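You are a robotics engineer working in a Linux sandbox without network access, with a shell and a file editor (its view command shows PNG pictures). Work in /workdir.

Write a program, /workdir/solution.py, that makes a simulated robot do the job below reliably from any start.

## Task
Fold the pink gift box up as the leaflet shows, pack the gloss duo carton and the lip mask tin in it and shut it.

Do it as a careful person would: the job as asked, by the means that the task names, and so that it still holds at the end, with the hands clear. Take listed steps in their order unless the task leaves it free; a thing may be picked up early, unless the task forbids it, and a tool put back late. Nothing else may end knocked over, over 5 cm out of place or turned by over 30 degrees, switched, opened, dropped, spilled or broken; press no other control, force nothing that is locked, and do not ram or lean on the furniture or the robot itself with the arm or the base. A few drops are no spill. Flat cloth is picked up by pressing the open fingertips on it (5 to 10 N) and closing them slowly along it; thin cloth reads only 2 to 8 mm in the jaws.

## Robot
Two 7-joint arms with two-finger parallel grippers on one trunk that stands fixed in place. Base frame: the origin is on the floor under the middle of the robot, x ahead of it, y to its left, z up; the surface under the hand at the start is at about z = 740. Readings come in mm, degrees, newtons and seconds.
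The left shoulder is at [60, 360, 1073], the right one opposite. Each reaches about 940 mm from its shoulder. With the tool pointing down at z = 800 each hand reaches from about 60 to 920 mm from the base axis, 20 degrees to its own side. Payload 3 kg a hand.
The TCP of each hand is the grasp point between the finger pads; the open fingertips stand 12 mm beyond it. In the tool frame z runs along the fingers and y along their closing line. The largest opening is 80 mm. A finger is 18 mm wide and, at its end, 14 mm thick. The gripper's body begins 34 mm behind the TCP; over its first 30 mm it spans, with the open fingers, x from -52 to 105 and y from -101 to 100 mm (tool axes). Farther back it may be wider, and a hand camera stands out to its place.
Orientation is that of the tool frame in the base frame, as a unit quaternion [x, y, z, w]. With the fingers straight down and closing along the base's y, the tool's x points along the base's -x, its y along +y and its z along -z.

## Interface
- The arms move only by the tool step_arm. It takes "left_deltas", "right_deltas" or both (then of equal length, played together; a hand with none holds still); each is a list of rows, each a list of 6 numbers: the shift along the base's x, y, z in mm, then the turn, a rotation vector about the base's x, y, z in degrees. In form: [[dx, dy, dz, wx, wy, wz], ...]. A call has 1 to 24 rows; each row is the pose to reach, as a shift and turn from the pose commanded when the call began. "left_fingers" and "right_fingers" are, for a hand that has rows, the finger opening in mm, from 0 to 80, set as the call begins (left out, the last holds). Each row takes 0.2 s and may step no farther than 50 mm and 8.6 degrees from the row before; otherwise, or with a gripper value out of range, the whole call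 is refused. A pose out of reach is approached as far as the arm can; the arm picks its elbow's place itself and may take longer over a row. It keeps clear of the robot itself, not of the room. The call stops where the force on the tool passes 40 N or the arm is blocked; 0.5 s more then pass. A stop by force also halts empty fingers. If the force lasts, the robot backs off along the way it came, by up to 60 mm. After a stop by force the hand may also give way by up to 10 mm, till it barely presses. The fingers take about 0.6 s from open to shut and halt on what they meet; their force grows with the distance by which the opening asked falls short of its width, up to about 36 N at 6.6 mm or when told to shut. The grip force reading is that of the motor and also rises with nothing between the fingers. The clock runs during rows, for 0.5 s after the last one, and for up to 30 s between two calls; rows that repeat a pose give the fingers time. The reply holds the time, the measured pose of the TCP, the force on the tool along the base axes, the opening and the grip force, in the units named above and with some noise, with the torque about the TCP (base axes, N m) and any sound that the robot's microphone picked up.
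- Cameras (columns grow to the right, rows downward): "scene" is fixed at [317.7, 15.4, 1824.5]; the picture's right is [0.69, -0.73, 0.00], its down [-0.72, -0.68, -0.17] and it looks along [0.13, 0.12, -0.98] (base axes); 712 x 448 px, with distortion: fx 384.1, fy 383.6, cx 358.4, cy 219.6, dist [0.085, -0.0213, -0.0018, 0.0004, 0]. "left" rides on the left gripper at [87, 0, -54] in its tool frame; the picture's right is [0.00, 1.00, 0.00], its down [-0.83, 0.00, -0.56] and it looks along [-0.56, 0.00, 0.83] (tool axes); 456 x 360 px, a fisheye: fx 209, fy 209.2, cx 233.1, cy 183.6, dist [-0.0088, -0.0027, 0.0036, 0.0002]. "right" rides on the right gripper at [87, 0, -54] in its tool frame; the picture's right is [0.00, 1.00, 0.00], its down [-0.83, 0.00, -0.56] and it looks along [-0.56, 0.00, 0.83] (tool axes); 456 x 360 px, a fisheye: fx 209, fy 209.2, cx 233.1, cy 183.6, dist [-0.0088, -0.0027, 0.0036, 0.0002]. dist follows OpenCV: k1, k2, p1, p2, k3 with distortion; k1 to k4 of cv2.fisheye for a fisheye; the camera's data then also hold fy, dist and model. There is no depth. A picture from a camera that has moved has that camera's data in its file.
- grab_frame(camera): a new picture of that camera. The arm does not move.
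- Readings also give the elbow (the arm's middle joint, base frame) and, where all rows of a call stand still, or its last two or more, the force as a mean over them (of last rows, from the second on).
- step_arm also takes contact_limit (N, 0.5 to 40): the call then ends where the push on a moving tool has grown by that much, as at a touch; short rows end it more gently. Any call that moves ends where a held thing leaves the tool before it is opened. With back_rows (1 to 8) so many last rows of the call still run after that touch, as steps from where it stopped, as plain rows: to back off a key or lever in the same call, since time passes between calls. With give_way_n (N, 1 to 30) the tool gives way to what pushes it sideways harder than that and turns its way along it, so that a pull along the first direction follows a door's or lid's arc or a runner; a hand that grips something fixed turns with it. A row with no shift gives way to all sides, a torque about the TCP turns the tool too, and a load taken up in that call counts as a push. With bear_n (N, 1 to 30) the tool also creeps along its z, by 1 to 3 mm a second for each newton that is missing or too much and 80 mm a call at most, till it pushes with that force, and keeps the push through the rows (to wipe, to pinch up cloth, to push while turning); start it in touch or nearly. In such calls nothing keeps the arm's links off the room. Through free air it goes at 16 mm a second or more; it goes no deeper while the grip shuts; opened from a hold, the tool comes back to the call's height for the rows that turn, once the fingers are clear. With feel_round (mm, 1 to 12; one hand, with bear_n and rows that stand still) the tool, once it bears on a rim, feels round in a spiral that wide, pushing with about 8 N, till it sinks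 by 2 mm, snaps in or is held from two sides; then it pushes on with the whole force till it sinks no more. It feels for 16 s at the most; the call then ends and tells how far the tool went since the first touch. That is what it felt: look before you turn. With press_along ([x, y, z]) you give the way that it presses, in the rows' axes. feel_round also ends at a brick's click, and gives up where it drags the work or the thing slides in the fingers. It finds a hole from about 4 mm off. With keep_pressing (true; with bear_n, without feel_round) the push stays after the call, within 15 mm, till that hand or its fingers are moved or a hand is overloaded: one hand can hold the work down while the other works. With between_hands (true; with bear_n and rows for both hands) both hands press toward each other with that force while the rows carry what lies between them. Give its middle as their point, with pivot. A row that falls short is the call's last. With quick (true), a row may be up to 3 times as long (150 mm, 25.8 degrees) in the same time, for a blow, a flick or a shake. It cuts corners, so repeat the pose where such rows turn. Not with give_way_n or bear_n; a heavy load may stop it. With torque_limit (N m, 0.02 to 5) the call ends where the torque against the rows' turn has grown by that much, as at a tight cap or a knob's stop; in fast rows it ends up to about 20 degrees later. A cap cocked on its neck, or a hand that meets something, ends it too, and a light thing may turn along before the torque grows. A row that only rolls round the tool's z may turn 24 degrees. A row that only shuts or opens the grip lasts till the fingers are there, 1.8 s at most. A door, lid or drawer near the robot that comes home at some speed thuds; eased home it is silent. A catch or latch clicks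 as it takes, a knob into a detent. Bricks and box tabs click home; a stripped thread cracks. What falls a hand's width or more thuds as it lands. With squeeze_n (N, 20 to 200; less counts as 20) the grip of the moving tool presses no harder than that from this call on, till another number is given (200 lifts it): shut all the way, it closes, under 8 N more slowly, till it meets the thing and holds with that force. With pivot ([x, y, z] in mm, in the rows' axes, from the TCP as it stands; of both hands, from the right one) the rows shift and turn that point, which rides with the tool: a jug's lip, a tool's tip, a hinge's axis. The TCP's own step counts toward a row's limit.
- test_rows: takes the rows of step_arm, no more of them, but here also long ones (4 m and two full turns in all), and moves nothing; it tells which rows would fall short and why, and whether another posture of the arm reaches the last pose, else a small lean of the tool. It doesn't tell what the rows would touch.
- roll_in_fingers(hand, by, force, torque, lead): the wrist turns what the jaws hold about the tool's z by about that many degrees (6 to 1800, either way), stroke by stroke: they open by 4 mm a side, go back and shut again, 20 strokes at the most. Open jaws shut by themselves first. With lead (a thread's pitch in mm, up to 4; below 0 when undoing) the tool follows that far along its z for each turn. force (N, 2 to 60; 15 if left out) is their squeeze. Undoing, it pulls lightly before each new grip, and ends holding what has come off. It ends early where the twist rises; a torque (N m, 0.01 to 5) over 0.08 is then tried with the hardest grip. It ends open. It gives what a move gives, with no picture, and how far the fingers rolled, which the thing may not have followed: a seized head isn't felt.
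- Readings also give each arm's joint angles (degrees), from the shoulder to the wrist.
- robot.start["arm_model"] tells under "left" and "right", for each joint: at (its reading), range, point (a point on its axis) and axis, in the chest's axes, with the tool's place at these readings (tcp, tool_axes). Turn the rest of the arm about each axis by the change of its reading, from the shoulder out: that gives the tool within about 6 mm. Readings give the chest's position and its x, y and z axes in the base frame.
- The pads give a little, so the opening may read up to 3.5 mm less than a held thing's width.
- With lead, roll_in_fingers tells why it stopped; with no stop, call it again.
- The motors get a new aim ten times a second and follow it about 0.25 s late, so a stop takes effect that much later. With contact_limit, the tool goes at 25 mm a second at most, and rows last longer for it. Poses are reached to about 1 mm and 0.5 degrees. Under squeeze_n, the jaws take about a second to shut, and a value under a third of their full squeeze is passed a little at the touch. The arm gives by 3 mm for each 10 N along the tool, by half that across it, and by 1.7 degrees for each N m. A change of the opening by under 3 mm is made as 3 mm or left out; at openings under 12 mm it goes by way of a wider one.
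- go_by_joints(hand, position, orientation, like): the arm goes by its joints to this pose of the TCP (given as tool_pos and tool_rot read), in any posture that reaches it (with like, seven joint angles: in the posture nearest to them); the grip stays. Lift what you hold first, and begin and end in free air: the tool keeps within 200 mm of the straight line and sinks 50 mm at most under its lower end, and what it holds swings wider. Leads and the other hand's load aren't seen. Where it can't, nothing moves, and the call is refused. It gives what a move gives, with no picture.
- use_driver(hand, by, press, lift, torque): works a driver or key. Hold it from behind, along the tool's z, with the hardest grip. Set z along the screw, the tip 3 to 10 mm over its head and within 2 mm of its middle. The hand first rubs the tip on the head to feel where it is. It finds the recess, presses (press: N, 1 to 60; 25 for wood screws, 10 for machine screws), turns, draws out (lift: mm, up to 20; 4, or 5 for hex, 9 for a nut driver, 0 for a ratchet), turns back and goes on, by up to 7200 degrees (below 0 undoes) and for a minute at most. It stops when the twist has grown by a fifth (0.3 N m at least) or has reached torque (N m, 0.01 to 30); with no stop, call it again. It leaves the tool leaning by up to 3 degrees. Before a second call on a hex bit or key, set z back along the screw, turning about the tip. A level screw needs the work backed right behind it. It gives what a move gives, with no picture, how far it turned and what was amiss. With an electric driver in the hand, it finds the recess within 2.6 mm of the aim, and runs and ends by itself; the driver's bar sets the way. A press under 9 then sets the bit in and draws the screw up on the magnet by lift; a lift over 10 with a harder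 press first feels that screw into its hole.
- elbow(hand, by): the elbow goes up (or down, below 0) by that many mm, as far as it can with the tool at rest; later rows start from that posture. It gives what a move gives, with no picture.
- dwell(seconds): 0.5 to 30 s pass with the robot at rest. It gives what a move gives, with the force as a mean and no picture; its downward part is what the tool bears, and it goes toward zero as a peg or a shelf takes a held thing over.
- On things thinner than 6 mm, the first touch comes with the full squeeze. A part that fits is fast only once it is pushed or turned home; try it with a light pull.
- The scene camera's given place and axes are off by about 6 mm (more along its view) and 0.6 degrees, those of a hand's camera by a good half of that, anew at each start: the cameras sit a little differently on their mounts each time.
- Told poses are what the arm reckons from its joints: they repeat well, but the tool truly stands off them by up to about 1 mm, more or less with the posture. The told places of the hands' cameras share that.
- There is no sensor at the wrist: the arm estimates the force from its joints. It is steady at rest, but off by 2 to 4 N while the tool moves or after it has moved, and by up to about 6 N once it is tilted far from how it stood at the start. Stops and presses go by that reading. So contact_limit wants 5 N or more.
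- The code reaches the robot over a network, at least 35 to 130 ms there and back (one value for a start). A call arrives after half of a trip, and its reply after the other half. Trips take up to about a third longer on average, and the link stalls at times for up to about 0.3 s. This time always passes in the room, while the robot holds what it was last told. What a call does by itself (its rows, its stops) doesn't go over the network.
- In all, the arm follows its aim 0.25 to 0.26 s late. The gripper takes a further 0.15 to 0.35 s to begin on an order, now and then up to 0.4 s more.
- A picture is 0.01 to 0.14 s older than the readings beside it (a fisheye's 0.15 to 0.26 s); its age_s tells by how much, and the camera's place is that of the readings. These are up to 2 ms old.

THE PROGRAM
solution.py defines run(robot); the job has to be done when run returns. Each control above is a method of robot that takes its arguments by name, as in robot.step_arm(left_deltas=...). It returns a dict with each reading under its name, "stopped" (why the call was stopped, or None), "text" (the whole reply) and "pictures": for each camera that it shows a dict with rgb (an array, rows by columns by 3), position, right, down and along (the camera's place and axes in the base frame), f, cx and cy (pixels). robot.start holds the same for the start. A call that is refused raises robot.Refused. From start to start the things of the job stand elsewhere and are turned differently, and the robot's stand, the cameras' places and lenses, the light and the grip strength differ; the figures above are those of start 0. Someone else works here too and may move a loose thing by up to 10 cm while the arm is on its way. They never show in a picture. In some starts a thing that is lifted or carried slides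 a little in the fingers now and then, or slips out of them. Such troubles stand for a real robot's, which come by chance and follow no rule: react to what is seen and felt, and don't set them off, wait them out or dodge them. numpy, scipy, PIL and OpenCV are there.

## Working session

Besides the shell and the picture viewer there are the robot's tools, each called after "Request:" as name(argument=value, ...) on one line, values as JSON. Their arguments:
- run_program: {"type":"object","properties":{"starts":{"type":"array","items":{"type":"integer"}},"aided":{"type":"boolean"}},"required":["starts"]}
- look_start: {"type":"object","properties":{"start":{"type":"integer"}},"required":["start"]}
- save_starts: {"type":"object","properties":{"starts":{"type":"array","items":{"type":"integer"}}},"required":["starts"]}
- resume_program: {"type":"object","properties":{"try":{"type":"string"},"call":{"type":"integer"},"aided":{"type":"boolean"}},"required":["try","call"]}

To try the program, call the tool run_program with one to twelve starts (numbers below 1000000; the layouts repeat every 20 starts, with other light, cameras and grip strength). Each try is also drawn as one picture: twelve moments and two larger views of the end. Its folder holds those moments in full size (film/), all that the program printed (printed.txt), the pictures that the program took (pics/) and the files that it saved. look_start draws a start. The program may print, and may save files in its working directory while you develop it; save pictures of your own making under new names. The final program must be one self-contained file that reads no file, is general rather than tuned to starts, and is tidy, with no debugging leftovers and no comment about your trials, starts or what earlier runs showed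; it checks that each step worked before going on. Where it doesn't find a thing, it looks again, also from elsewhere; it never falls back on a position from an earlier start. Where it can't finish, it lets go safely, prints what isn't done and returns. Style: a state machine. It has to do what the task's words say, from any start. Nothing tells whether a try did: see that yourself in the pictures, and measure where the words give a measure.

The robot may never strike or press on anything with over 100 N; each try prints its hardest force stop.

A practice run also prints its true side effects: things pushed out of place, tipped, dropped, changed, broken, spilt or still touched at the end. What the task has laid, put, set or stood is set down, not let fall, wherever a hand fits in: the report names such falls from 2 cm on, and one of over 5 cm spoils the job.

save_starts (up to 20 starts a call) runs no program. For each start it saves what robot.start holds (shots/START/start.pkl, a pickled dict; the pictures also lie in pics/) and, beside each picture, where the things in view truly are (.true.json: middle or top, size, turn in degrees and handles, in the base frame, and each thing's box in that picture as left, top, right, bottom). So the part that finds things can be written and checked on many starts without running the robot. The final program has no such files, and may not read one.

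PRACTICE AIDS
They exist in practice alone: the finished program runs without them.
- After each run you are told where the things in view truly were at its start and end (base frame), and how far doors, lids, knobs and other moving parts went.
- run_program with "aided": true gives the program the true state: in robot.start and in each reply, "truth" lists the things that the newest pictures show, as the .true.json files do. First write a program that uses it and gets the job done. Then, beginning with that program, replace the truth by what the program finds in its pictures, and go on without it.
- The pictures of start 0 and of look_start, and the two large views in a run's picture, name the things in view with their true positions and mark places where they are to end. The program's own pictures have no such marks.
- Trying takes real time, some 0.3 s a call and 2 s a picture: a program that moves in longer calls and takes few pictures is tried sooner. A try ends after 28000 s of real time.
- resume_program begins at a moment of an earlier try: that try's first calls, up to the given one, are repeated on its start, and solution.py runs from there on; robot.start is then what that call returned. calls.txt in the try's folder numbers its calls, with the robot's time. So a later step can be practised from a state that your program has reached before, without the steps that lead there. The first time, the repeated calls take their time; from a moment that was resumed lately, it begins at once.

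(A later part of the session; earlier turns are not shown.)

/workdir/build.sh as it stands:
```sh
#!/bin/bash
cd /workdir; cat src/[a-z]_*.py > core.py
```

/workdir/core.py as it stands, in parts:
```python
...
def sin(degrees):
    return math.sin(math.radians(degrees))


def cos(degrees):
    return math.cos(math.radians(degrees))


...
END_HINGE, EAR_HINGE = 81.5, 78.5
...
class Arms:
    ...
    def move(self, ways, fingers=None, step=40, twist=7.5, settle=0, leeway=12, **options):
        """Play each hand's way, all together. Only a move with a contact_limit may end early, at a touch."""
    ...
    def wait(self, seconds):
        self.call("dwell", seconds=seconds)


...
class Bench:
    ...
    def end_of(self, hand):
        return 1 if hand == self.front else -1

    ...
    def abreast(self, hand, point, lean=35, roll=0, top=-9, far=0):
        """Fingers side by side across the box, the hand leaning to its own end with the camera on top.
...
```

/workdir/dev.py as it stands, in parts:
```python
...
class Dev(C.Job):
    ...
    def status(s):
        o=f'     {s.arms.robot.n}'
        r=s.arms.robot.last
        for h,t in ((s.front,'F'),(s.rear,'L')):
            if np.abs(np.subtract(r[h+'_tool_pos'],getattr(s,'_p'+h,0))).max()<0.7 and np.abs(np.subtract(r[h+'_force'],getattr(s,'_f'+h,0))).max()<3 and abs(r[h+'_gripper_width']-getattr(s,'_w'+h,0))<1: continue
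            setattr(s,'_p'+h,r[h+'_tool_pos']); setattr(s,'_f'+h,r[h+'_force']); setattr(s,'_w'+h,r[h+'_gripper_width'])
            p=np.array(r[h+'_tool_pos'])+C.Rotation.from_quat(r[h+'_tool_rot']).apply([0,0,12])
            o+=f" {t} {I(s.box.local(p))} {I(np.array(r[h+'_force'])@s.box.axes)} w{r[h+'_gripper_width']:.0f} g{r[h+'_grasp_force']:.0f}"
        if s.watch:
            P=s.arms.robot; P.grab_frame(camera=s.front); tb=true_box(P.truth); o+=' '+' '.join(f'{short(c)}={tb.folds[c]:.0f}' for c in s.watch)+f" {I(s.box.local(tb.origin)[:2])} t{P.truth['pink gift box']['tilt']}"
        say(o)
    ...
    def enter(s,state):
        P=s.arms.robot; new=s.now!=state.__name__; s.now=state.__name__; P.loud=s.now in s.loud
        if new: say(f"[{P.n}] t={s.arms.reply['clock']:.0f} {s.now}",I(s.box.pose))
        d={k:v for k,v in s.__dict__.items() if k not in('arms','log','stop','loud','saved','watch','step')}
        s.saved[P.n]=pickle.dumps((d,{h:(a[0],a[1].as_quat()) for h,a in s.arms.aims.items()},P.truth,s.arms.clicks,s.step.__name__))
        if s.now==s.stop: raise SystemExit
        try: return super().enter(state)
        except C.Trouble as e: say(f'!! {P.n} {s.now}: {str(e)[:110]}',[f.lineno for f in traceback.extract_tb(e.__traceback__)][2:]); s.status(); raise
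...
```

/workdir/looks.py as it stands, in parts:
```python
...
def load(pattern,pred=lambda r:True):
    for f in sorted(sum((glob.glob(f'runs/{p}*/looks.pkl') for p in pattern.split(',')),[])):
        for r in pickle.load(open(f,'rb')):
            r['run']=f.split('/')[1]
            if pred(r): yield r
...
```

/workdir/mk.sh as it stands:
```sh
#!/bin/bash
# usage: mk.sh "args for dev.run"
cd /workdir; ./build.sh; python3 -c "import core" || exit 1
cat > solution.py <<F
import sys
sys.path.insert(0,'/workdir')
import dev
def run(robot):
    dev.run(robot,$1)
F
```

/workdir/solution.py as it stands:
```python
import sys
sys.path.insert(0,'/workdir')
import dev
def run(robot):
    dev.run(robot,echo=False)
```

```bash
cd /workdir && cat runs/064_start15/log.txt
```

```text
[0] t=0 survey (0,0,90)
[9] t=12 clear_goods (426,131,100)
[30] t=47 move_box (426,131,100)
  39 err[0.2 0.4 0.2] moved 22  2s
  47 err[0.5 0.5 0.3] moved 8 
[47] t=72 start_sides (429,34,91)
  58 err[ 0.6  0.7 -0.2] moved 5 sn=16/17 sf=20/21
[58] t=89 fold_sides (432,35,92)
  83 err[ 0.7  0.7 -0.1] moved 1 sn=84/84 sf=83/83 8s
[83] t=136 fold_back_ears (433,35,92)
   # 99 ['stopped in row 14 (right hand): the force on the tool passed its limit at 40 N (the readings are fro']
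!! 99 fold_back_ears: the arm stopped in row 14 (right hand): the force on the tool passed its limit at 40 N (the readings are from  [1047, 1040, 806, 611]
     99 F (4,116,9) (-1,0,3) w60 g1 L (-50,-99,35) (-1,-1,9) w10 g0
[99] t=176 recover (432,35,92)
  103 err[0.3 1.2 0.3] moved 30 sn=84/84 ben=0/0 sf=83/83 bef=91/89 7s
[103] t=180 move_box (445,51,95)
  111 err[1.  1.2 0.2] moved 12 
   # 112 ['stopped in row 10 (right hand): the force on the tool passed its limit at 50 N (the readings are fro']
!! 112 move_box: the arm stopped in row 10 (right hand): the force on the tool passed its limit at 50 N (the readings are from  [1012, 748, 713, 611]
     112 F (-2,-147,78) (-4,-2,-3) w0 g16 L (-6,-288,67) (1,0,2) w10 g0
[112] t=202 recover (419,30,92)
[116] t=207 fold_back_ears (419,30,92)
   # 125 ['stopped in row 14 (left hand): the force on the tool passed its limit at 40 N (the readings are from']
!! 125 fold_back_ears: the arm stopped in row 14 (left hand): the force on the tool passed its limit at 40 N (the readings are from a [1047, 1040, 806, 611]
     125 F (3,115,9) (0,3,0) w60 g0 L (-49,-92,33) (2,1,2) w0 g17
[125] t=221 recover (418,30,92)
  129 err[0.4 0.6 0.2] moved 51 sn=84/84 ben=37/38 sf=83/83 7s
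[129] t=225 move_box (440,58,98)
  137 err[ 0.1  0.6 -0.6] moved 6 ben=37/28
[137] t=244 fold_back_ears (424,32,91)
  155 err[ 0.5  1.4 -0.5] moved 1 sn=84/84 ben=100/98 sf=83/83
[155] t=274 fold_front_ears (424,32,91)
  180 err[0.4 0.9 0.2] moved 1 sn=85/84 fen=89/85 sf=84/83 fef=89/85
[180] t=324 start_roll (425,32,91)
  196 err[-0.2  0.8  0.2] moved 1 F=1/0 T=17/16 I=3/3
[196] t=352 crease_roll (426,31,91)
  213 err[0.2 0.9 0.3] moved 1 F=3/1 T=76/77 I=4/4
[213] t=382 raise_front (426,31,91)
  231 err[-0.   1.4  0.4] moved 1 F=43/43 T=64/66
[231] t=415 lock_front (426,30,91)
   # 252 ['heard: click, click']
  255 err[0.5 0.5 0.4] moved 1 F=87/89 T=74/82 I=97/97 sn=89/89 sf=89/89
[255] t=463 move_box (427,29,91)
[265] t=483 start_wings (427,170,90)
   j271 l (-6,51,44,125,23,-1,88) m31 elbow 276 tool 6
   # 271 ['stopped in row 13 (left hand): the arm was blocked (hand on something outside); the commanded pose i']
!! 271 start_wings: the arm stopped in row 13 (left hand): the arm was blocked (hand on something outside); the commanded pose is  [1140, 772, 611]
     271 F (84,-204,9) (-2,0,0) w80 g0 L (-82,-211,8) (1,1,2) w80 g0
[271] t=495 recover (427,170,90)
  275 err[0.9 0.5 0. ] moved 4 wn=2/1 wf=2/1
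[275] t=501 start_wings (426,171,91)
   # 281 ['stopped in row 14 (left hand): the arm was blocked (hand on something outside); the commanded pose i']
!! 281 start_wings: the arm stopped in row 14 (left hand): the arm was blocked (hand on something outside); the commanded pose is  [1140, 772, 611]
     281 F (83,-203,9) (3,1,1) w80 g0 L (-83,-212,9) (-1,3,3) w80 g0
[281] t=512 recover (426,171,91)
  285 err[ 0.7  0.6 -0.4] moved 4 wn=2/0 wf=3/1
[285] t=517 start_wings (423,174,92)
   # 292 ['the right forearm leant on something, up to 26 N']
   # 293 ['the right forearm leant on something, up to 16 N']
  296 err[-0.1  0.9  0.2] moved 2 wn=16/15 wf=19/22
[296] t=536 fold_wings (423,175,91)
  320 err[ 0.1  0.3 -0. ] moved 4 wn=89/89 wf=95/95
[320] t=585 fold_flap (421,175,92)
  342 err[0.3 0.3 0.3] moved 11 B=-1/-1 L=1/1 P=17/4
  364 err[0.2 0.2 0.1] moved 14 B=-0/-1 L=1/1 P=18/5 4s
  386 err[ 0.8  0.7 -0.1] moved 10 B=0/-2 L=0/1 P=51/51
[386] t=725 move_box (428,206,91)
[396] t=743 raise_back (483,170,90)
  412 err[0.1 0.9 0.2] moved 2 B=43/42 L=-1/0
[412] t=784 pack (483,169,90)
[455] t=861 bend_lid (483,169,90)
   j457 l (-75,48,64,144,37,36,42) m30 elbow 219 tool 50
  469 err[0.4 0.7 0.2] moved 1 B=51/91 L=34/35
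[469] t=888 shut_lid (483,169,90)
   j471 l (-77,52,65,145,31,33,46) m29 elbow 218 tool 50
  489 err[0.1 0.2 0.2] moved 3 B=89/87 L=92/95 P=64/83 ben=100/90
```

View /workdir/runs/064_start15/film.png

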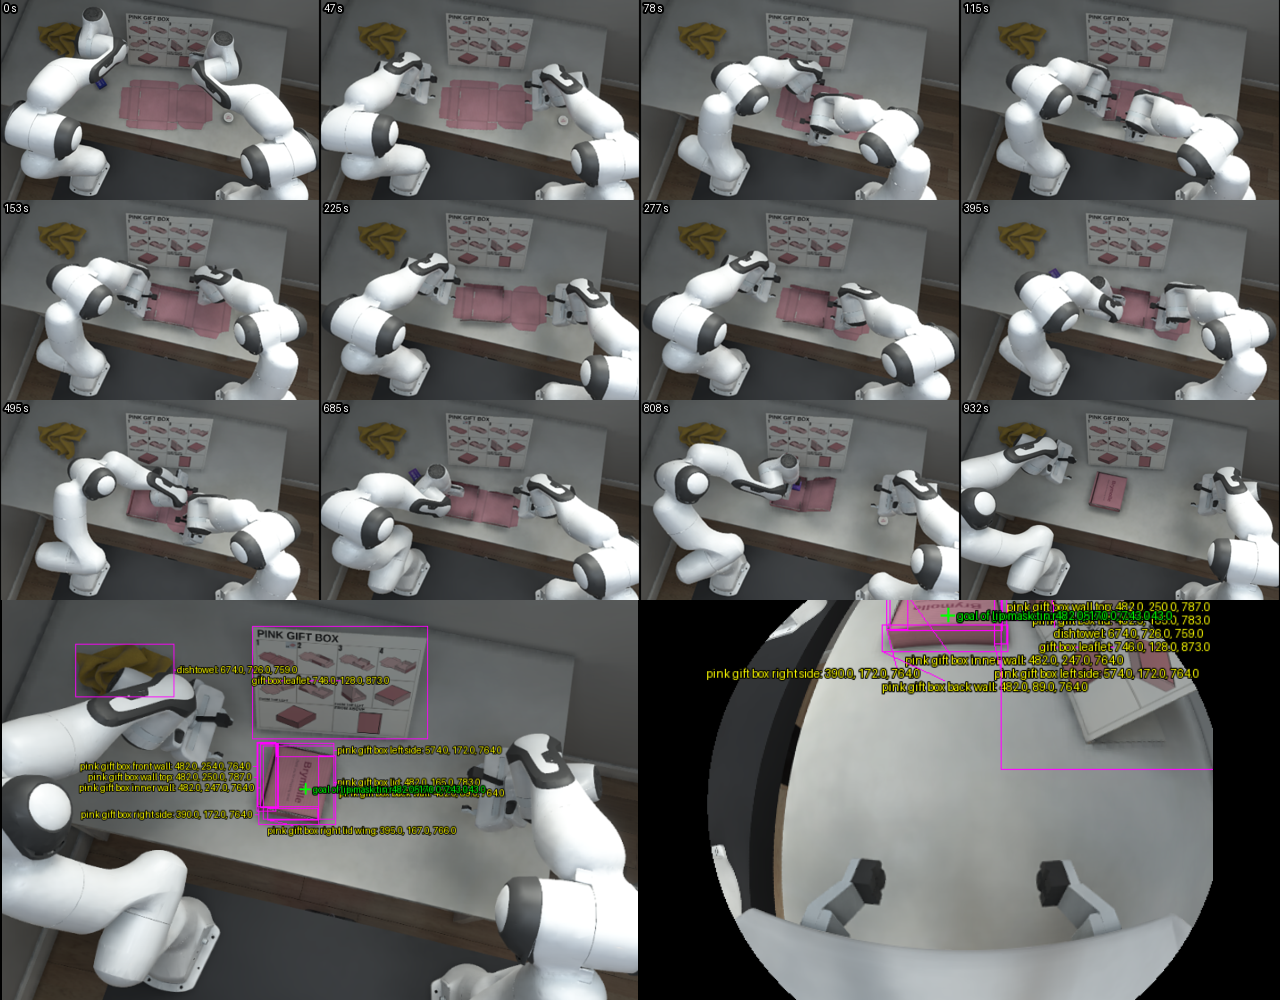

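```bash
cd /workdir && ls src_v1 runs/064_start15 runs/064_start15/film && grep -n "def fold_ear" -A22 src_v1/*.py | head -90; grep -n "def break_flanks" -A22 src_v1/*.py; grep -n "def hold" -A14 src_v1/*.py; sed -n 84,130p runs/064_start15/calls.txt | cut -c1-220
```

```text
runs/064_start15:
calls.txt
film
film.png
joints.pkl
log.txt
looks.pkl
pics
printed.txt
solution.py
states.pkl

runs/064_start15/film:
00_0s.png
01_47s.png
02_78s.png
03_115s.png
04_153s.png
05_225s.png
06_277s.png
07_395s.png
08_495s.png
09_685s.png
10_808s.png
11_932s.png

src_v1:
a_base.py
b_model.py
c_view.py
d_find.py
e_arms.py
f_bench.py
g_job.py
src_v1/f_bench.py:140:    def fold_ear(self, hand, e):
src_v1/f_bench.py-141-        """Sweep the shut fingers round a corner of the floor, so that the ear there turns inward."""
src_v1/f_bench.py-142-        def pose_at(a, z=30, off=16):
src_v1/f_bench.py-143-            point = e * (90 - 38 * sin(a) + off * cos(a)), self.end_of(hand) * (EAR_HINGE + 38 * cos(a) + off * sin(a)), z
src_v1/f_bench.py-144-            return self.abreast(hand, point, 30, top=0)
src_v1/f_bench.py-145-
src_v1/f_bench.py-146-        over = [pose_at(a) for a in np.linspace(100, 155, 6)]
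src_v1/f_bench.py-147-        self.arms.move({hand: [pose_at(0, 90, 30), pose_at(0, 30, 30)]}, {hand: 0})
src_v1/f_bench.py-148-        self.arms.move({hand: [pose_at(a) for a in range(0, 91, 10)] + over}, step=10)
src_v1/f_bench.py-149-        self.arms.wait(4)
src_v1/f_bench.py-150-        self.arms.move({hand: over[::-1] + [pose_at(90), pose_at(80), pose_at(70), pose_at(70, 90)]}, step=15)
src_v1/f_bench.py-151-
src_v1/f_bench.py-152-    def straighten_side(self, hand, e):
src_v1/f_bench.py-153-        stops = (124, 75), (124, 32), (105, 32), (119, 32), (119, 75)
src_v1/f_bench.py-154-        way = [self.abreast(hand, (e * u, self.end_of(hand) * 50, z), 30, top=0) for u, z in stops]
src_v1/f_bench.py-155-        self.arms.move({hand: way[:2]}, {hand: 0})
src_v1/f_bench.py-156-        self.arms.move({hand: way[2:3]}, step=6, settle=1)
src_v1/f_bench.py-157-        self.arms.move({hand: way[3:]}, step=15)
src_v1/f_bench.py-158-
src_v1/f_bench.py-159-    def tray_grip(self, angle):
src_v1/f_bench.py-160-        """The front hand's pose on the front wall when the tray's rear is tipped up by this angle."""
src_v1/f_bench.py-161-        return self.in_line((0, END_HINGE - 3.5 + 28 * sin(angle), 28 + min(angle, 1)), angle)
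src_v1/f_bench.py-162-
--
src_v1/g_job.py:111:    def fold_ears(self, kind, hand, holder, force):
src_v1/g_job.py-112-        ears = [(kind, e) for e in (FAR, NEAR)]
src_v1/g_job.py-113-        self.hold(holder, 0, 114 if holder == self.front else -122, force)
src_v1/g_job.py-114-        for ear in ears:
src_v1/g_job.py-115-            if self.box.folds[ear] < 70:
src_v1/g_job.py-116-                self.fold_ear(hand, ear[1])
src_v1/g_job.py-117-                self.straighten_side(hand, ear[1])
src_v1/g_job.py-118-        self.inspect({**dict.fromkeys(ears, 85), ("side", NEAR): 85, ("side", FAR): 85})
src_v1/g_job.py-119-        self.require(ears, 70)
src_v1/g_job.py-120-
src_v1/g_job.py-121-    def fold_back_ears(self):
src_v1/g_job.py-122-        self.fold_ears("back ear", self.rear, self.front, 24)
src_v1/g_job.py-123-        return self.fold_front_ears
src_v1/g_job.py-124-
src_v1/g_job.py-125-    def fold_front_ears(self):
src_v1/g_job.py-126-        self.fold_ears("front ear", self.front, self.rear, 24)
src_v1/g_job.py-127-        return self.start_roll
src_v1/g_job.py-128-
src_v1/g_job.py-129-    def start_roll(self):
src_v1/g_job.py-130-        """Break the crease at the front wall's top by pushing in on the blank's end and lifting it."""
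src_v1/g_job.py-131-        def pad(v, z, lean):
src_v1/g_job.py-132-            return self.in_line((0, v, z), lean, ahead=20)
src_v1/g_job.py-133-
src_v1/f_bench.py:101:    def break_flanks(self, v, hinge, length):
src_v1/f_bench.py-102-        """Push in on the edges of two opposite flat panels and lift them, which breaks their creases."""
src_v1/f_bench.py-103-        def both(stops, **options):
src_v1/f_bench.py-104-            self.arms.move(ways(stops), **options)
src_v1/f_bench.py-105-
src_v1/f_bench.py-106-        def ways(stops):
src_v1/f_bench.py-107-            return {hand: [self.abreast(hand, (e * u, v + e * apart, z), 35, e * roll, far=e * 40) for u, z, roll, apart in stops]
src_v1/f_bench.py-108-                    for hand, e in ((self.front, FAR), (self.rear, NEAR))}
src_v1/f_bench.py-109-
src_v1/f_bench.py-110-        edge = hinge + length
src_v1/f_bench.py-111-        self.hover(lambda: ways([(edge + 13, 100, 3, 60)]), dict.fromkeys(HANDS, 80))
src_v1/f_bench.py-112-        both([(edge + 9, 8, 3, 10)])
src_v1/f_bench.py-113-        both([(edge + 5, -1, 3, 10)], step=2, settle=1)
src_v1/f_bench.py-114-        both([(edge - 7, -1.5, 3, 10), (edge - 7, -1.5, 3, 10), (edge - 9, 4, -2, 10)], step=1.5, settle=2)
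src_v1/f_bench.py-115-        both([(hinge - 11 + length * cos(a), length * sin(a), -2, 10) for a in range(10, 45, 5)], step=5, settle=1)
src_v1/f_bench.py-116-        both([(edge + 4, length * sin(40), 0, 10), (edge + 10, 70, 0, 40)], step=10)
src_v1/f_bench.py-117-
src_v1/f_bench.py-118-    def fold_over(self, hand, pose_at, hinge, length, slope, angle):
src_v1/f_bench.py-119-        """Get a finger under a raised panel, stand it up and hold it past upright so that it sets.
src_v1/f_bench.py-120-
src_v1/f_bench.py-121-        pose_at(x, z) puts the finger's pad at x, measured outward, and height z."""
src_v1/f_bench.py-122-        reach, rising = length - 11, []
src_v1/f_bench.py-123-        for a in range(20, 91, 10):
src_v1/f_bench.py:92:    def hold(self, hand, u, v, force=18, lean=42, opening=60):
src_v1/f_bench.py-93-        """Keep a flat part of the card down on the table with the fingertips."""
src_v1/f_bench.py-94-        def pose_at(height):
src_v1/f_bench.py-95-            return self.abreast(hand, (u, v, 2 * HALF_CARD + height), lean)
src_v1/f_bench.py-96-
src_v1/f_bench.py-97-        self.hover(lambda: {hand: [pose_at(75)]}, {hand: opening})
src_v1/f_bench.py-98-        self.press(hand, pose_at, force)
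src_v1/f_bench.py-99-        self.track(self.look([hand]))
src_v1/f_bench.py-100-
src_v1/f_bench.py-101-    def break_flanks(self, v, hinge, length):
src_v1/f_bench.py-102-        """Push in on the edges of two opposite flat panels and lift them, which breaks their creases."""
src_v1/f_bench.py-103-        def both(stops, **options):
src_v1/f_bench.py-104-            self.arms.move(ways(stops), **options)
src_v1/f_bench.py-105-
src_v1/f_bench.py-106-        def ways(stops):
84 145.5 s step_arm
85 145.7 s grab_frame
86 147.5 s step_arm
87 148.9 s step_arm
88 149.9 s step_arm
89 150.9 s step_arm
90 151.1 s grab_frame
91 153.2 s step_arm
92 157.2 s step_arm
93 161.8 s dwell
94 165.1 s step_arm
95 166.9 s step_arm
96 168.5 s step_arm
97 169.9 s step_arm
98 172.3 s step_arm
99 175.7 s step_arm
100 177.5 s step_arm
101 179.7 s step_arm
102 179.8 s grab_frame
103 179.9 s grab_frame
104 190.0 s step_arm
105 190.2 s grab_frame
106 190.3 s grab_frame
107 192.1 s step_arm
108 194.9 s step_arm
109 198.4 s step_arm
110 198.5 s grab_frame
111 198.6 s grab_frame
112 201.5 s step_arm
113 203.3 s step_arm
114 207.1 s step_arm
115 207.2 s grab_frame
116 207.4 s grab_frame
117 209.2 s step_arm
118 209.3 s grab_frame
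119 211.2 s step_arm
120 212.6 s step_arm
121 213.6 s step_arm
122 214.6 s step_arm
123 214.8 s grab_frame
124 217.2 s step_arm
125 220.7 s step_arm
126 222.5 s step_arm
127 224.7 s step_arm
128 224.8 s grab_frame
129 225.0 s grab_frame
130 234.8 s step_arm
```

```bash
cd /workdir && cat > exp.py <<'E'
import dev, numpy as np
from core import *
class X(dev.Dev):
    def fold_ear(self, hand, e, angle):
        def pose_at(a, z=30, off=16):
            point = e * (90 - 38 * sin(a) + off * cos(a)), self.end_of(hand) * (EAR_HINGE + 38 * cos(a) + off * sin(a)), z
            return self.abreast(hand, point, 30, top=0)
        self.watch=(('side',e),('back ear',e))
        over = [pose_at(a) for a in np.linspace(100, angle, 6)]
        self.arms.move({hand: [pose_at(0, 90, 30), pose_at(0, 30, 30)]}, {hand: 0})
        for p in [pose_at(a) for a in range(0, 91, 10)] + over: self.arms.move({hand: [p]}, step=10)
        self.arms.wait(4)
        self.arms.move({hand: over[::-1] + [pose_at(90), pose_at(80), pose_at(70), pose_at(70, 90)]}, step=15)
E
sed -i 's/^import dev$/import dev, exp/' mk.sh
sed -i "s/P=s.arms.robot; P.grab_frame(camera=s.front); tb/P=s.arms.robot; P.grab_frame(camera=s.rear if 'back ear' in str(s.watch) else s.front); tb/" dev.py
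./mk.sh "cls=exp.X,resume=('064_start15',83),loud=('fold_back_ears',),stop='recover'"; sed -i "s/if s.now==s.stop: raise/if s.stop and s.now in s.stop.split(): raise/" dev.py; ./mk.sh "cls=exp.X,resume=('064_start15',83),loud=('fold_back_ears',),stop='recover fold_front_ears'"
```

```text
(no output)
```

Request:
resume_program(try="064_start15", call=83, aided=true)

```text
start 15: the program ran to its end; ended at 157 s after 32 calls; force stops 1, the hardest at 40 N; side effects: gift box front is still touched; gift box left back ear is still touched; picture: runs/065_start15/film.png
truly, at the start (base frame, mm): pink gift box middle [426.0, 130.0, 741.0], turned -170.0 degrees; gloss duo carton middle [495.0, 460.0, 749.0], turned 48.0 degrees; pink gift box inside top [426.0, 129.0, 743.0], turned -170.0 degrees; lip mask tin middle [441.0, -269.0, 749.0], turned -71.0 degrees; pink gift box left lid wing middle [563.0, -55.0, 741.0], turned to 0.0 degrees (shut 90.0, open 0.0); pink gift box lid flap middle [476.0, -163.0, 741.0], turned to 0.0 degrees (shut 90.0, open 0.0); pink gift box lid middle [460.0, -70.0, 741.0], turned to 0.0 degrees (shut 90.0, open 0.0); pink gift box left back ear middle [555.0, 48.0, 741.0], turned to 0.0 degrees (shut 90.0, open 0.0); pink gift box left front ear middle [520.0, 255.0, 741.0], turned to -0.0 degrees (shut 90.0, open 0.0); pink gift box back wall middle [443.0, 28.0, 741.0], turned to -0.0 degrees (shut 90.0, open 0.0); gift box leaflet middle [746.0, 128.0, 873.0], turned -81.0 degrees; pink gift box inner wall middle [399.0, 284.0, 741.0], turned to 0.0 degrees (shut 90.0, open 0.0); pink gift box wall top middle [403.0, 259.0, 741.0], turned to -0.0 degrees (shut 90.0, open 0.0); pink gift box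 right lid wing middle [358.0, -90.0, 741.0], turned to 0.0 degrees (shut 90.0, open 0.0); pink gift box front wall middle [408.0, 233.0, 741.0], turned to -0.0 degrees (shut 90.0, open 0.0); pink gift box left side middle [538.0, 150.0, 741.0], turned to 0.0 degrees (shut 90.0, open 0.0)
truly, at the end (base frame, mm): pink gift box middle [420.0, 50.0, 742.0], turned 180.0 degrees; pink gift box inside top [420.0, 48.0, 744.0], turned 180.0 degrees; lip mask tin middle [442.0, -346.0, 749.0], turned -71.0 degrees; pink gift box front wall middle [420.0, 154.0, 741.0], turned to 0.6 degrees (shut 90.0, open 0.0); pink gift box left back ear middle [492.0, -41.0, 768.0], turned to 59.9 degrees (shut 90.0, open 0.0); pink gift box wall top middle [420.0, 180.0, 742.0], turned to 1.4 degrees (shut 90.0, open 0.0); pink gift box inner wall middle [420.0, 205.0, 742.0], turned to -0.0 degrees (shut 90.0, open 0.0); pink gift box back wall middle [420.0, -54.0, 742.0], turned to -2.6 degrees (shut 90.0, open 0.0); pink gift box left front ear middle [516.0, 157.0, 763.0], turned to -4.4 degrees (shut 90.0, open 0.0); pink gift box right front ear middle [322.0, 157.0, 763.0], turned to -8.5 degrees (shut 90.0, open 0.0); pink gift box left lid wing middle [524.0, -156.0, 742.0], turned to 0.2 degrees (shut 90.0, open 0.0); pink gift box left side middle [514.0, 50.0, 765.0], turned to 84.5 degrees (shut 90.0, open 0.0); pink gift box lid middle [420.0, -153.0, 742.0], turned to 2.0 degrees (shut 90.0, open 0.0); pink gift box right side middle [326.0, 50.0, 765.0], turned to 83.9 degrees (shut 90.0, open 0.0); pink gift box right back ear middle [322.0, -53.0, 765.0], turned to -8.7 degrees (shut 90.0, open 0.0); pink gift box lid flap middle [420.0, -248.0, 742.0], turned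 to 0.6 degrees (shut 90.0, open 0.0)
truly, parts that move: pink gift box left lid wing turns from 90 (shut) to 0 (open) degrees: 0 at the start, 0 to 0.2 on the way, 0.2 at the end; pink gift box lid flap turns from 90 (shut) to 0 (open) degrees: 0 at the start, 0 to 0.6 on the way, 0.6 at the end; pink gift box lid turns from 90 (shut) to 0 (open) degrees: 0 at the start, 0 to 14.5 on the way, 2 at the end; pink gift box left back ear turns from 90 (shut) to 0 (open) degrees: 0 at the start, -19 to 60.2 on the way, 59.9 at the end; pink gift box left front ear turns from 90 (shut) to 0 (open) degrees: -0 at the start, -18.6 to -0 on the way, -4.4 at the end; pink gift box back wall turns from 90 (shut) to 0 (open) degrees: -0 at the start, -18.4 to 0.1 on the way, -2.6 at the end; pink gift box inner wall turns from 90 (shut) to 0 (open) degrees: 0 at the start, 0 to 0 on the way, -0 at the end; pink gift box wall top turns from 90 (shut) to 0 (open) degrees: -0 at the start, -0 to 1.4 on the way, 1.4 at the end
[83] t=136 fold_back_ears (433,35,92)
     84 F (0,107,84) (0,1,0) w60 g0 L (29,-255,152) (3,2,2) w80 g0
     86 F (1,108,13) (0,2,1) w60 g0
     87 F (0,107,9) (-2,0,12) w60 g0
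     88 F (0,107,9) (-4,0,20) w60 g0
     89 F (0,107,9) (-4,0,23) w60 g1
     91 L (119,-117,30) (0,1,2) w0 g16 sf=83 bef=-5 (0,-1) t0
     93 L (106,-117,30) (2,1,3) w0 g16 sf=84 bef=7 (0,-1) t0
     95 L (99,-119,30) (3,1,3) w0 g17 sf=90 bef=13 (0,-1) t0
     97 L (92,-120,30) (3,3,1) w0 g16 sf=94 bef=20 (0,-1) t0
     99 L (85,-120,30) (3,3,2) w0 g17 sf=95 bef=30 (0,-1) t0
     101 L (79,-119,31) (6,1,3) w0 g17 sf=101 bef=32 (0,-1) t1
     103 L (73,-118,31) (9,-1,3) w0 g16 sf=107 bef=32 (-1,0) t2
     105 F (0,108,8) (-6,2,23) w60 g1 L (69,-116,32) (9,-6,4) w0 g16 sf=109 bef=35 (-2,1) t3
     107 L (65,-113,33) (11,-9,4) w0 g17 sf=110 bef=40 (-2,1) t3
     109 F (0,109,8) (-6,4,24) w60 g1 L (61,-110,33) (11,-16,7) w0 g17 sf=109 bef=45 (-3,2) t4
     111 F (0,110,8) (-5,6,24) w60 g1 L (58,-106,34) (11,-21,9) w0 g16 sf=107 bef=49 (-4,3) t4
   # 113 ['stopped in row 1 (left hand): the force on the tool passed its limit at 40 N (the readings are from ']
     113 F (-1,111,9) (0,1,-1) w60 g1 L (54,-96,35) (1,0,2) w0 g17 sf=84 bef=60 (-12,16) t1
!! 114 fold_back_ears: the arm stopped in row 1 (left hand): the force on the tool passed its limit at 40 N (the readings are from af [1047, 1040, 11, 611]
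     114 sf=84 bef=60 (-12,16) t1
Trouble at 'fold_back_ears': the arm stopped in row 1 (left hand): the force on the tool passed its limit at 40 N (the readings are from after the stop); the commanded pose is now the measured one
[115] t=157 recover (432,35,92)
```

```bash
cd /workdir && python3 - <<'E'
import pickle,numpy as np,glob
np.set_printoptions(precision=0,suppress=True,linewidth=200)
J=pickle.load(open('runs/064_start15/joints.pkl','rb'))
for n,h,q,p,e,f in J:
    if 262<=n<=294: print(n,h[0],q,np.array(p),np.array(e),np.array(f))
E
ls runs | tail -15
```

```text
262 l [ 74.  25. -45. 152.  61.  20. -27.] [428. 248. 780.] [ 167.  197. 1335.] [-1. -1.  0.]
262 r [ -7.   1.  11. 149.  66.  51.  40.] [ 463. -233.  901.] [ 148. -354. 1387.] [ 2. -2.  0.]
263 l [ 60.  11. -77. 146.  60.  68.  30.] [458. 363. 900.] [ 168.  332. 1380.] [-0.  1. -2.]
263 r [  5.   5.  22. 145.  81.  38.  45.] [458. -93. 900.] [ 163. -321. 1380.] [-0.  1.  1.]
266 l [ 78.  32. -49. 125.  86.  52.  59.] [522.  18. 857.] [ 165.  163. 1311.] [-2.  0. -1.]
266 r [ 14.  -2.  30. 160. 103.  24.  34.] [ 331. -100.  857.] [ 108. -306. 1392.] [ 1.  0. -1.]
269 l [ 74.  47. -39. 115.  98.  51.  55.] [519. -31. 765.] [ 186.  112. 1243.] [-2.  1.  1.]
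269 r [ 20.  24.  25. 144. 129.  18.   2.] [334. -49. 765.] [ 234. -260. 1330.] [ 2.  0. -0.]
270 l [ 74.  47. -39. 115. 100.  50.  54.] [516. -31. 758.] [ 187.  110. 1240.] [-1.  2.  3.]
270 r [ 20.  26.  25. 142. 128.  18.   2.] [339. -49. 758.] [ 241. -258. 1325.] [2. 1. 7.]
271 l [ -6.  51.  44. 125.  23.  -1.  88.] [511. -28. 758.] [ 347.  334. 1227.] [-2.  0. -0.]
271 r [ 17.  27.  27. 142. 120.  17.  10.] [345. -49. 758.] [ 247. -264. 1323.] [1. 1. 2.]
272 l [-13.  44.  48. 130.  24.   2.  88.] [511.   1. 799.] [ 325.  359. 1263.] [-1.  1. -1.]
272 r [ 12.  16.  30. 150. 110.  20.  22.] [345. -78. 798.] [ 204. -288. 1357.] [ 1. -0.  2.]
273 l [-104.   32.   86.  151.   17.   42.   60.] [458. 362. 900.] [  97.  546. 1339.] [ 2.  1. -1.]
273 r [  2.   5.  24. 145.  82.  38.  45.] [456. -94. 899.] [ 163. -322. 1381.] [2. 1. 3.]
276 l [-21.  35.  53. 131.  24.  14.  93.] [525.  22. 857.] [ 291.  378. 1304.] [-2.  1.  0.]
276 r [ 10.  -2.  32. 160. 102.  25.  34.] [ 335. -100.  857.] [ 111. -306. 1391.] [1. 2. 0.]
279 l [ -6.  50.  43. 123.  22.   5.  92.] [521. -27. 765.] [ 344.  335. 1232.] [-1.  3. -1.]
279 r [ 18.  25.  27. 143. 127.  17.   2.] [338. -49. 765.] [ 239. -264. 1329.] [1. 3. 2.]
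280 l [ -6.  51.  43. 123.  21.   3.  91.] [518. -27. 758.] [ 347.  334. 1226.] [1. 1. 2.]
280 r [ 17.  26.  27. 142. 126.  17.   3.] [341. -50. 758.] [ 246. -263. 1323.] [-2.  2.  8.]
281 l [ -7.  51.  44. 126.  22.  -3.  90.] [512. -24. 759.] [ 348.  337. 1226.] [3. 1. 1.]
281 r [ 14.  27.  29. 142. 117.  16.  12.] [347. -49. 759.] [ 252. -270. 1321.] [-1.  3.  3.]
282 l [-14.  44.  49. 131.  23.   0.  89.] [511.   4. 799.] [ 326.  363. 1263.] [ 1.  1. -0.]
282 r [  9.  16.  33. 150. 106.  20.  24.] [348. -78. 799.] [ 208. -292. 1356.] [ 0.  2. -0.]
283 l [-108.   34.   87.  152.   14.   40.   62.] [452. 364. 900.] [  84.  558. 1332.] [-1.  3. -2.]
283 r [ -1.   6.  27. 144.  79.  38.  46.] [461. -92. 900.] [ 168. -324. 1379.] [ 3.  3. -0.]
286 l [-22.  35.  54. 132.  23.  13.  94.] [523.  25. 858.] [ 290.  381. 1304.] [-0.  2. -2.]
286 r [  8.  -2.  35. 160. 101.  25.  34.] [335. -99. 856.] [ 112. -305. 1391.] [1. 0. 1.]
289 l [ -7.  50.  44. 124.  21.   4.  93.] [519. -24. 764.] [ 345.  339. 1231.] [-2.  1. -1.]
289 r [ 16.  25.  29. 143. 127.  17.   2.] [336. -48. 765.] [ 241. -267. 1328.] [2. 0. 1.]
290 l [ -7.  51.  43. 124.  21.   3.  92.] [516. -25. 758.] [ 348.  338. 1226.] [-0.  0.  3.]
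290 r [ 16.  27.  28. 142. 126.  17.   2.] [340. -48. 757.] [ 249. -266. 1322.] [ 0. -0.  6.]
291 l [ -8.  51.  45. 127.  20.  -6.  90.] [511. -21. 760.] [ 348.  339. 1226.] [22.  2.  0.]
291 r [  9.  28.  34. 142. 111.  15.  16.] [347. -48. 759.] [ 261. -281. 1318.] [-23.  -5.  11.]
292 l [ -9.  48.  47. 130.  21.  -7.  90.] [503. -18. 781.] [ 338.  343. 1244.] [15.  2.  9.]
292 r [  7.  26.  36. 143. 102.  15.  27.] [358. -49. 776.] [ 251. -289. 1329.] [-16.  -3.   7.]
293 l [-18.  42.  51. 132.  17.   4.  96.] [518.   6. 824.] [ 316.  373. 1275.] [-1.  0. -1.]
293 r [  4.  10.  40. 154. 103.  21.  31.] [337. -78. 825.] [ 172. -300. 1374.] [ 2.  3. -2.]
294 l [-109.   37.   87.  153.    8.   40.   66.] [447. 368. 900.] [  73.  571. 1322.] [-1.  0. -2.]
294 r [ -5.   6.  31. 144.  78.  38.  46.] [459. -89. 901.] [ 169. -326. 1379.] [-0.  2.  1.]
053_start15
054_start15
055_start15
056_start15
057_start15
058_start0
058_start15
058_start8
059_start15
060_start15
061_start15
062_start15
063_start15
064_start15
065_start15
```

View /workdir/runs/064_start15/film/08_495s.png

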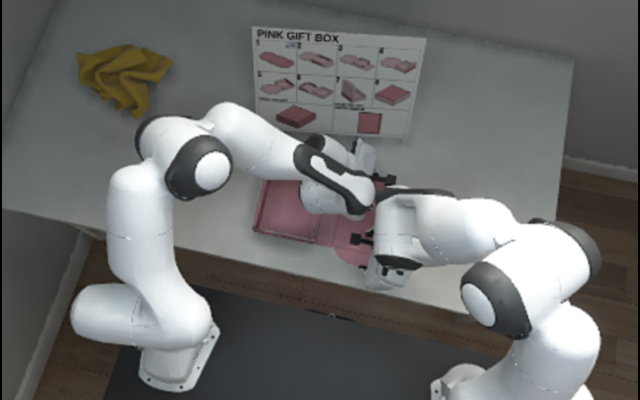

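```bash
cd /workdir && cat kin.py; python3 - <<'E'
import pickle,numpy as np,glob
np.set_printoptions(precision=0,suppress=True,linewidth=200)
for run in ['057_start15','058_start15','058_start0','058_start8','059_start15','060_start15']:
    try: J=pickle.load(open(f'runs/{run}/joints.pkl','rb'))
    except Exception as e: print(run,e); continue
    for a,b in zip(J[::2],J[1::2]):
        if max(a[3][2],b[3][2])<766 and abs(a[3][0]-b[3][0])>130 and abs(a[3][1]-b[3][1])<40: print(run,a[0],a[2],np.array(a[3]),b[2],np.array(b[3]),np.array(a[5]))
E
grep -l "leant" runs/*/printed.txt runs/*/log.txt 2>/dev/null
```

```text
import pickle,numpy as np,cv2,math
from scipy.spatial.transform import Rotation as R
M=pickle.load(open('/workdir/shots/0/start.pkl','rb'))['arm_model']
CH=np.array([0,0,1073.])
def fk(h,q):
    m=M[h]; Rm=np.eye(3); t=np.zeros(3); ax=[];pt=[]
    for a,p,d in zip(m['axis'],m['point'],np.radians(q-np.array(m['at']))):
        a=np.array(a); a/=np.linalg.norm(a); p=np.array(p); ax.append(Rm@a); pt.append(Rm@p+t)
        r=cv2.Rodrigues(a*d)[0]; t=t+Rm@(p-r@p); Rm=Rm@r
    return Rm@m['tcp']+t+CH,Rm@np.array(m['tool_axes']).T,np.array(ax),np.array(pt)+CH
def ik(h,q,P,Rt,iters=30,gain=1.0):
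    rg=np.array(M[h]['range']); q=q.copy()
    for i in range(iters):
        p,Rm,ax,pt=fk(h,q)
        e=np.r_[(P-p)/300,cv2.Rodrigues(Rt@Rm.T)[0].ravel()]
        J=np.r_[np.cross(ax,p-pt).T/300,ax.T]
        Ji=J.T@np.linalg.inv(J@J.T+1e-4*np.eye(6))
        lo,hi=q-rg[:,0],rg[:,1]-q
        g=np.exp(-lo/15)-np.exp(-hi/15)
        dq=Ji@e+(np.eye(7)-Ji@J)@g*0.3*gain*(i<iters-4)
        dq*=min(1,0.3/abs(dq).max()); q=np.clip(q+np.degrees(dq),rg[:,0],rg[:,1])
    p,Rm,ax,pt=fk(h,q)
    return q,np.linalg.norm(P-p)+300*np.linalg.norm(cv2.Rodrigues(Rt@Rm.T)[0]),np.minimum(q-rg[:,0],rg[:,1]-q),pt[3]
057_start15 [Errno 2] No such file or directory: 'runs/057_start15/joints.pkl'
058_start15 [Errno 2] No such file or directory: 'runs/058_start15/joints.pkl'
058_start0 [Errno 2] No such file or directory: 'runs/058_start0/joints.pkl'
058_start8 [Errno 2] No such file or directory: 'runs/058_start8/joints.pkl'
059_start15 [Errno 2] No such file or directory: 'runs/059_start15/joints.pkl'
runs/064_start15/log.txtTraceback (most recent call last):
  File "<stdin>", line 7, in <module>
IndexError: tuple index out of range
```

```bash
cd /workdir && python3 - <<'E'
import pickle,numpy as np,glob,kin
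np.set_printoptions(precision=0,suppress=True,linewidth=200)
for run in sorted(glob.glob('runs/06[0-3]*/joints.pkl')):
    J=pickle.load(open(run,'rb')); print(run,len(J),J[0] if J else '')
    for a,b in zip(J[::2],J[1::2]):
        if max(a[3][2],b[3][2])<766 and abs(a[3][0]-b[3][0])>130 and abs(a[3][1]-b[3][1])<40: print(run,a[0],a[2],np.array(a[3]),b[2],np.array(b[3]))
J=pickle.load(open('runs/064_start15/joints.pkl','rb'))
for n,h,q,p,e,f in J:
    if n in (53,54,270,271,291,292):
        P,R,ax,pt=kin.fk(h,q); print(n,h[0],q,'tcp',P,'elbow',pt[3],'j5',pt[4],'j6',pt[5],(ax[5]*10),'j7',pt[6])
print(kin.M['left'])
E
```

```text
runs/060_start15/joints.pkl 170 (191, 'left', array([ 31.,  -1., -25., 152.,  70.,  48.,  40.]), [457.0, 231.7, 900.5], [137.9, 354.9, 1389.9])
runs/060_start15/joints.pkl 253 [ 71.  45. -36. 115.  97.  49.  55.] [520. -30. 765.] [  4.  29.  39. 141. 134.  12.  -9.] [335. -50. 764.]
runs/060_start15/joints.pkl 254 [ 71.  46. -36. 115.  98.  48.  54.] [516. -30. 758.] [  4.  31.  38. 140. 133.  12.  -8.] [339. -50. 757.]
runs/060_start15/joints.pkl 255 [ -5.  50.  45. 125.  29.  -4.  82.] [511. -27. 761.] [ -4.  35.  46. 139. 120.   6.   2.] [346. -49. 759.]
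runs/061_start15/joints.pkl 86 (312, 'left', array([-70.,   5.,  83., 159., -14.,  21.,  25.]), [432.3, 257.7, 851.6], [150.0, 369.0, 1387.0])
runs/062_start15/joints.pkl 100 (344, 'left', array([-64.,   7.,  52., 137., -10.,  48.,  -4.]), [511.7, 460.9, 912.6], [158.0, 414.0, 1380.1])
runs/063_start15/joints.pkl 24 (404, 'left', array([-65.,  47.,  54., 140.,  43.,  39.,  34.]), [488.0, 266.7, 800.7], [230.9, 572.9, 1251.9])
53 l [ 12.  37.  22. 123.  81.  16.  40.] tcp [524.  47. 760.] elbow [ 298.  280. 1281.] j5 [456. 107. 966.] j6 [456. 107. 966.] [-8.  5. -4.] j7 [519. 103. 842.]
53 r [ 16.  34.  36. 133. 119.   8.  14.] tcp [334.  22. 760.] elbow [ 269. -248. 1298.] j5 [322. -25. 979.] j6 [322. -25. 979.] [10.  2.  1.] j7 [339. -34. 842.]
54 l [ 11.  31.  23. 127.  82.  16.  41.] tcp [511.  47. 787.] elbow [ 278.  283. 1304.] j5 [439. 108. 992.] j6 [439. 108. 992.] [-7.  5. -4.] j7 [504. 104. 870.]
54 r [  7.  33.  45. 135. 106.   5.  27.] tcp [348.  22. 784.] elbow [ 273. -275. 1305.] j5 [ 322.  -32. 1001.] j6 [ 322.  -32. 1001.] [9. 4. 2.] j7 [355. -34. 866.]
270 l [ 74.  47. -39. 115. 100.  50.  54.] tcp [517. -30. 758.] elbow [ 187.  110. 1240.] j5 [454.  46. 960.] j6 [454.  46. 960.] [-6.  7. -4.] j7 [520.  27. 839.]
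270 r [ 20.  26.  25. 142. 128.  18.   2.] tcp [339. -49. 758.] elbow [ 241. -258. 1325.] j5 [325. -96. 977.] j6 [325. -96. 977.] [10.  0.  1.] j7 [ 336. -106.  840.]
271 l [ -6.  51.  44. 125.  23.  -1.  88.] tcp [511. -28. 758.] elbow [ 347.  334. 1226.] j5 [420.  88. 929.] j6 [420.  88. 929.] [-0.  8. -6.] j7 [510.  30. 840.]
271 r [ 17.  27.  27. 142. 120.  17.  10.] tcp [345. -49. 758.] elbow [ 248. -264. 1323.] j5 [330. -96. 977.] j6 [330. -96. 977.] [10.  2.  1.] j7 [ 346. -106.  840.]
291 l [ -8.  51.  45. 127.  20.  -6.  90.] tcp [511. -21. 760.] elbow [ 348.  339. 1226.] j5 [411.  94. 925.] j6 [411.  94. 925.] [-0.  8. -6.] j7 [505.  36. 842.]
291 r [  9.  28.  34. 142. 111.  15.  16.] tcp [347. -47. 760.] elbow [ 261. -280. 1318.] j5 [333. -97. 978.] j6 [333. -97. 978.] [10.  3.  1.] j7 [ 353. -104.  842.]
292 l [ -9.  48.  47. 130.  21.  -7.  90.] tcp [502. -19. 781.] elbow [ 338.  343. 1243.] j5 [399.  97. 944.] j6 [399.  97. 944.] [ 0.  8. -6.] j7 [495.  39. 863.]
292 r [  7.  26.  36. 143. 102.  15.  27.] tcp [358. -49. 775.] elbow [ 251. -289. 1329.] j5 [ 334. -104.  992.] j6 [ 334. -104.  992.] [9. 4. 2.] j7 [ 365. -106.  857.]
{'at': [-2.13, -3.67, -0.11, 123.2, -0.01, 60.5, -2.25], 'range': [[-164.0, 164.0], [-99.0, 99.0], [-164.0, 164.0], [6.0, 174.0], [-164.0, 164.0], [-33.0, 179.0], [-209.0, 119.0]], 'point': [[60.0, 360.0, 0.0], [60.0, 360.0, 0.0], [39.8, 359.2, 315.4], [122.0, 362.5, 320.6], [496.5, 377.1, 203.2], [496.5, 377.1, 203.2], [584.4, 380.6, 96.2]], 'axis': [[0.0, 0.0, -1.0], [-0.0372, 0.9993, 0.0], [0.064, 0.0024, -0.9979], [-0.0392, 0.9992, -0.0001], [-0.8695, -0.034, 0.4927], [-0.0391, 0.9992, 0.0], [0.0003, 0.0, 1.0]], 'slides': [False, False, False, False, False, False, False], 'tcp': [584.4, 380.6, -3.8], 'tool_axes': [[-1.0, 0.0001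, 0.0003], [0.0001, 1.0, 0.0], [-0.0003, 0.0, -1.0]]}
```

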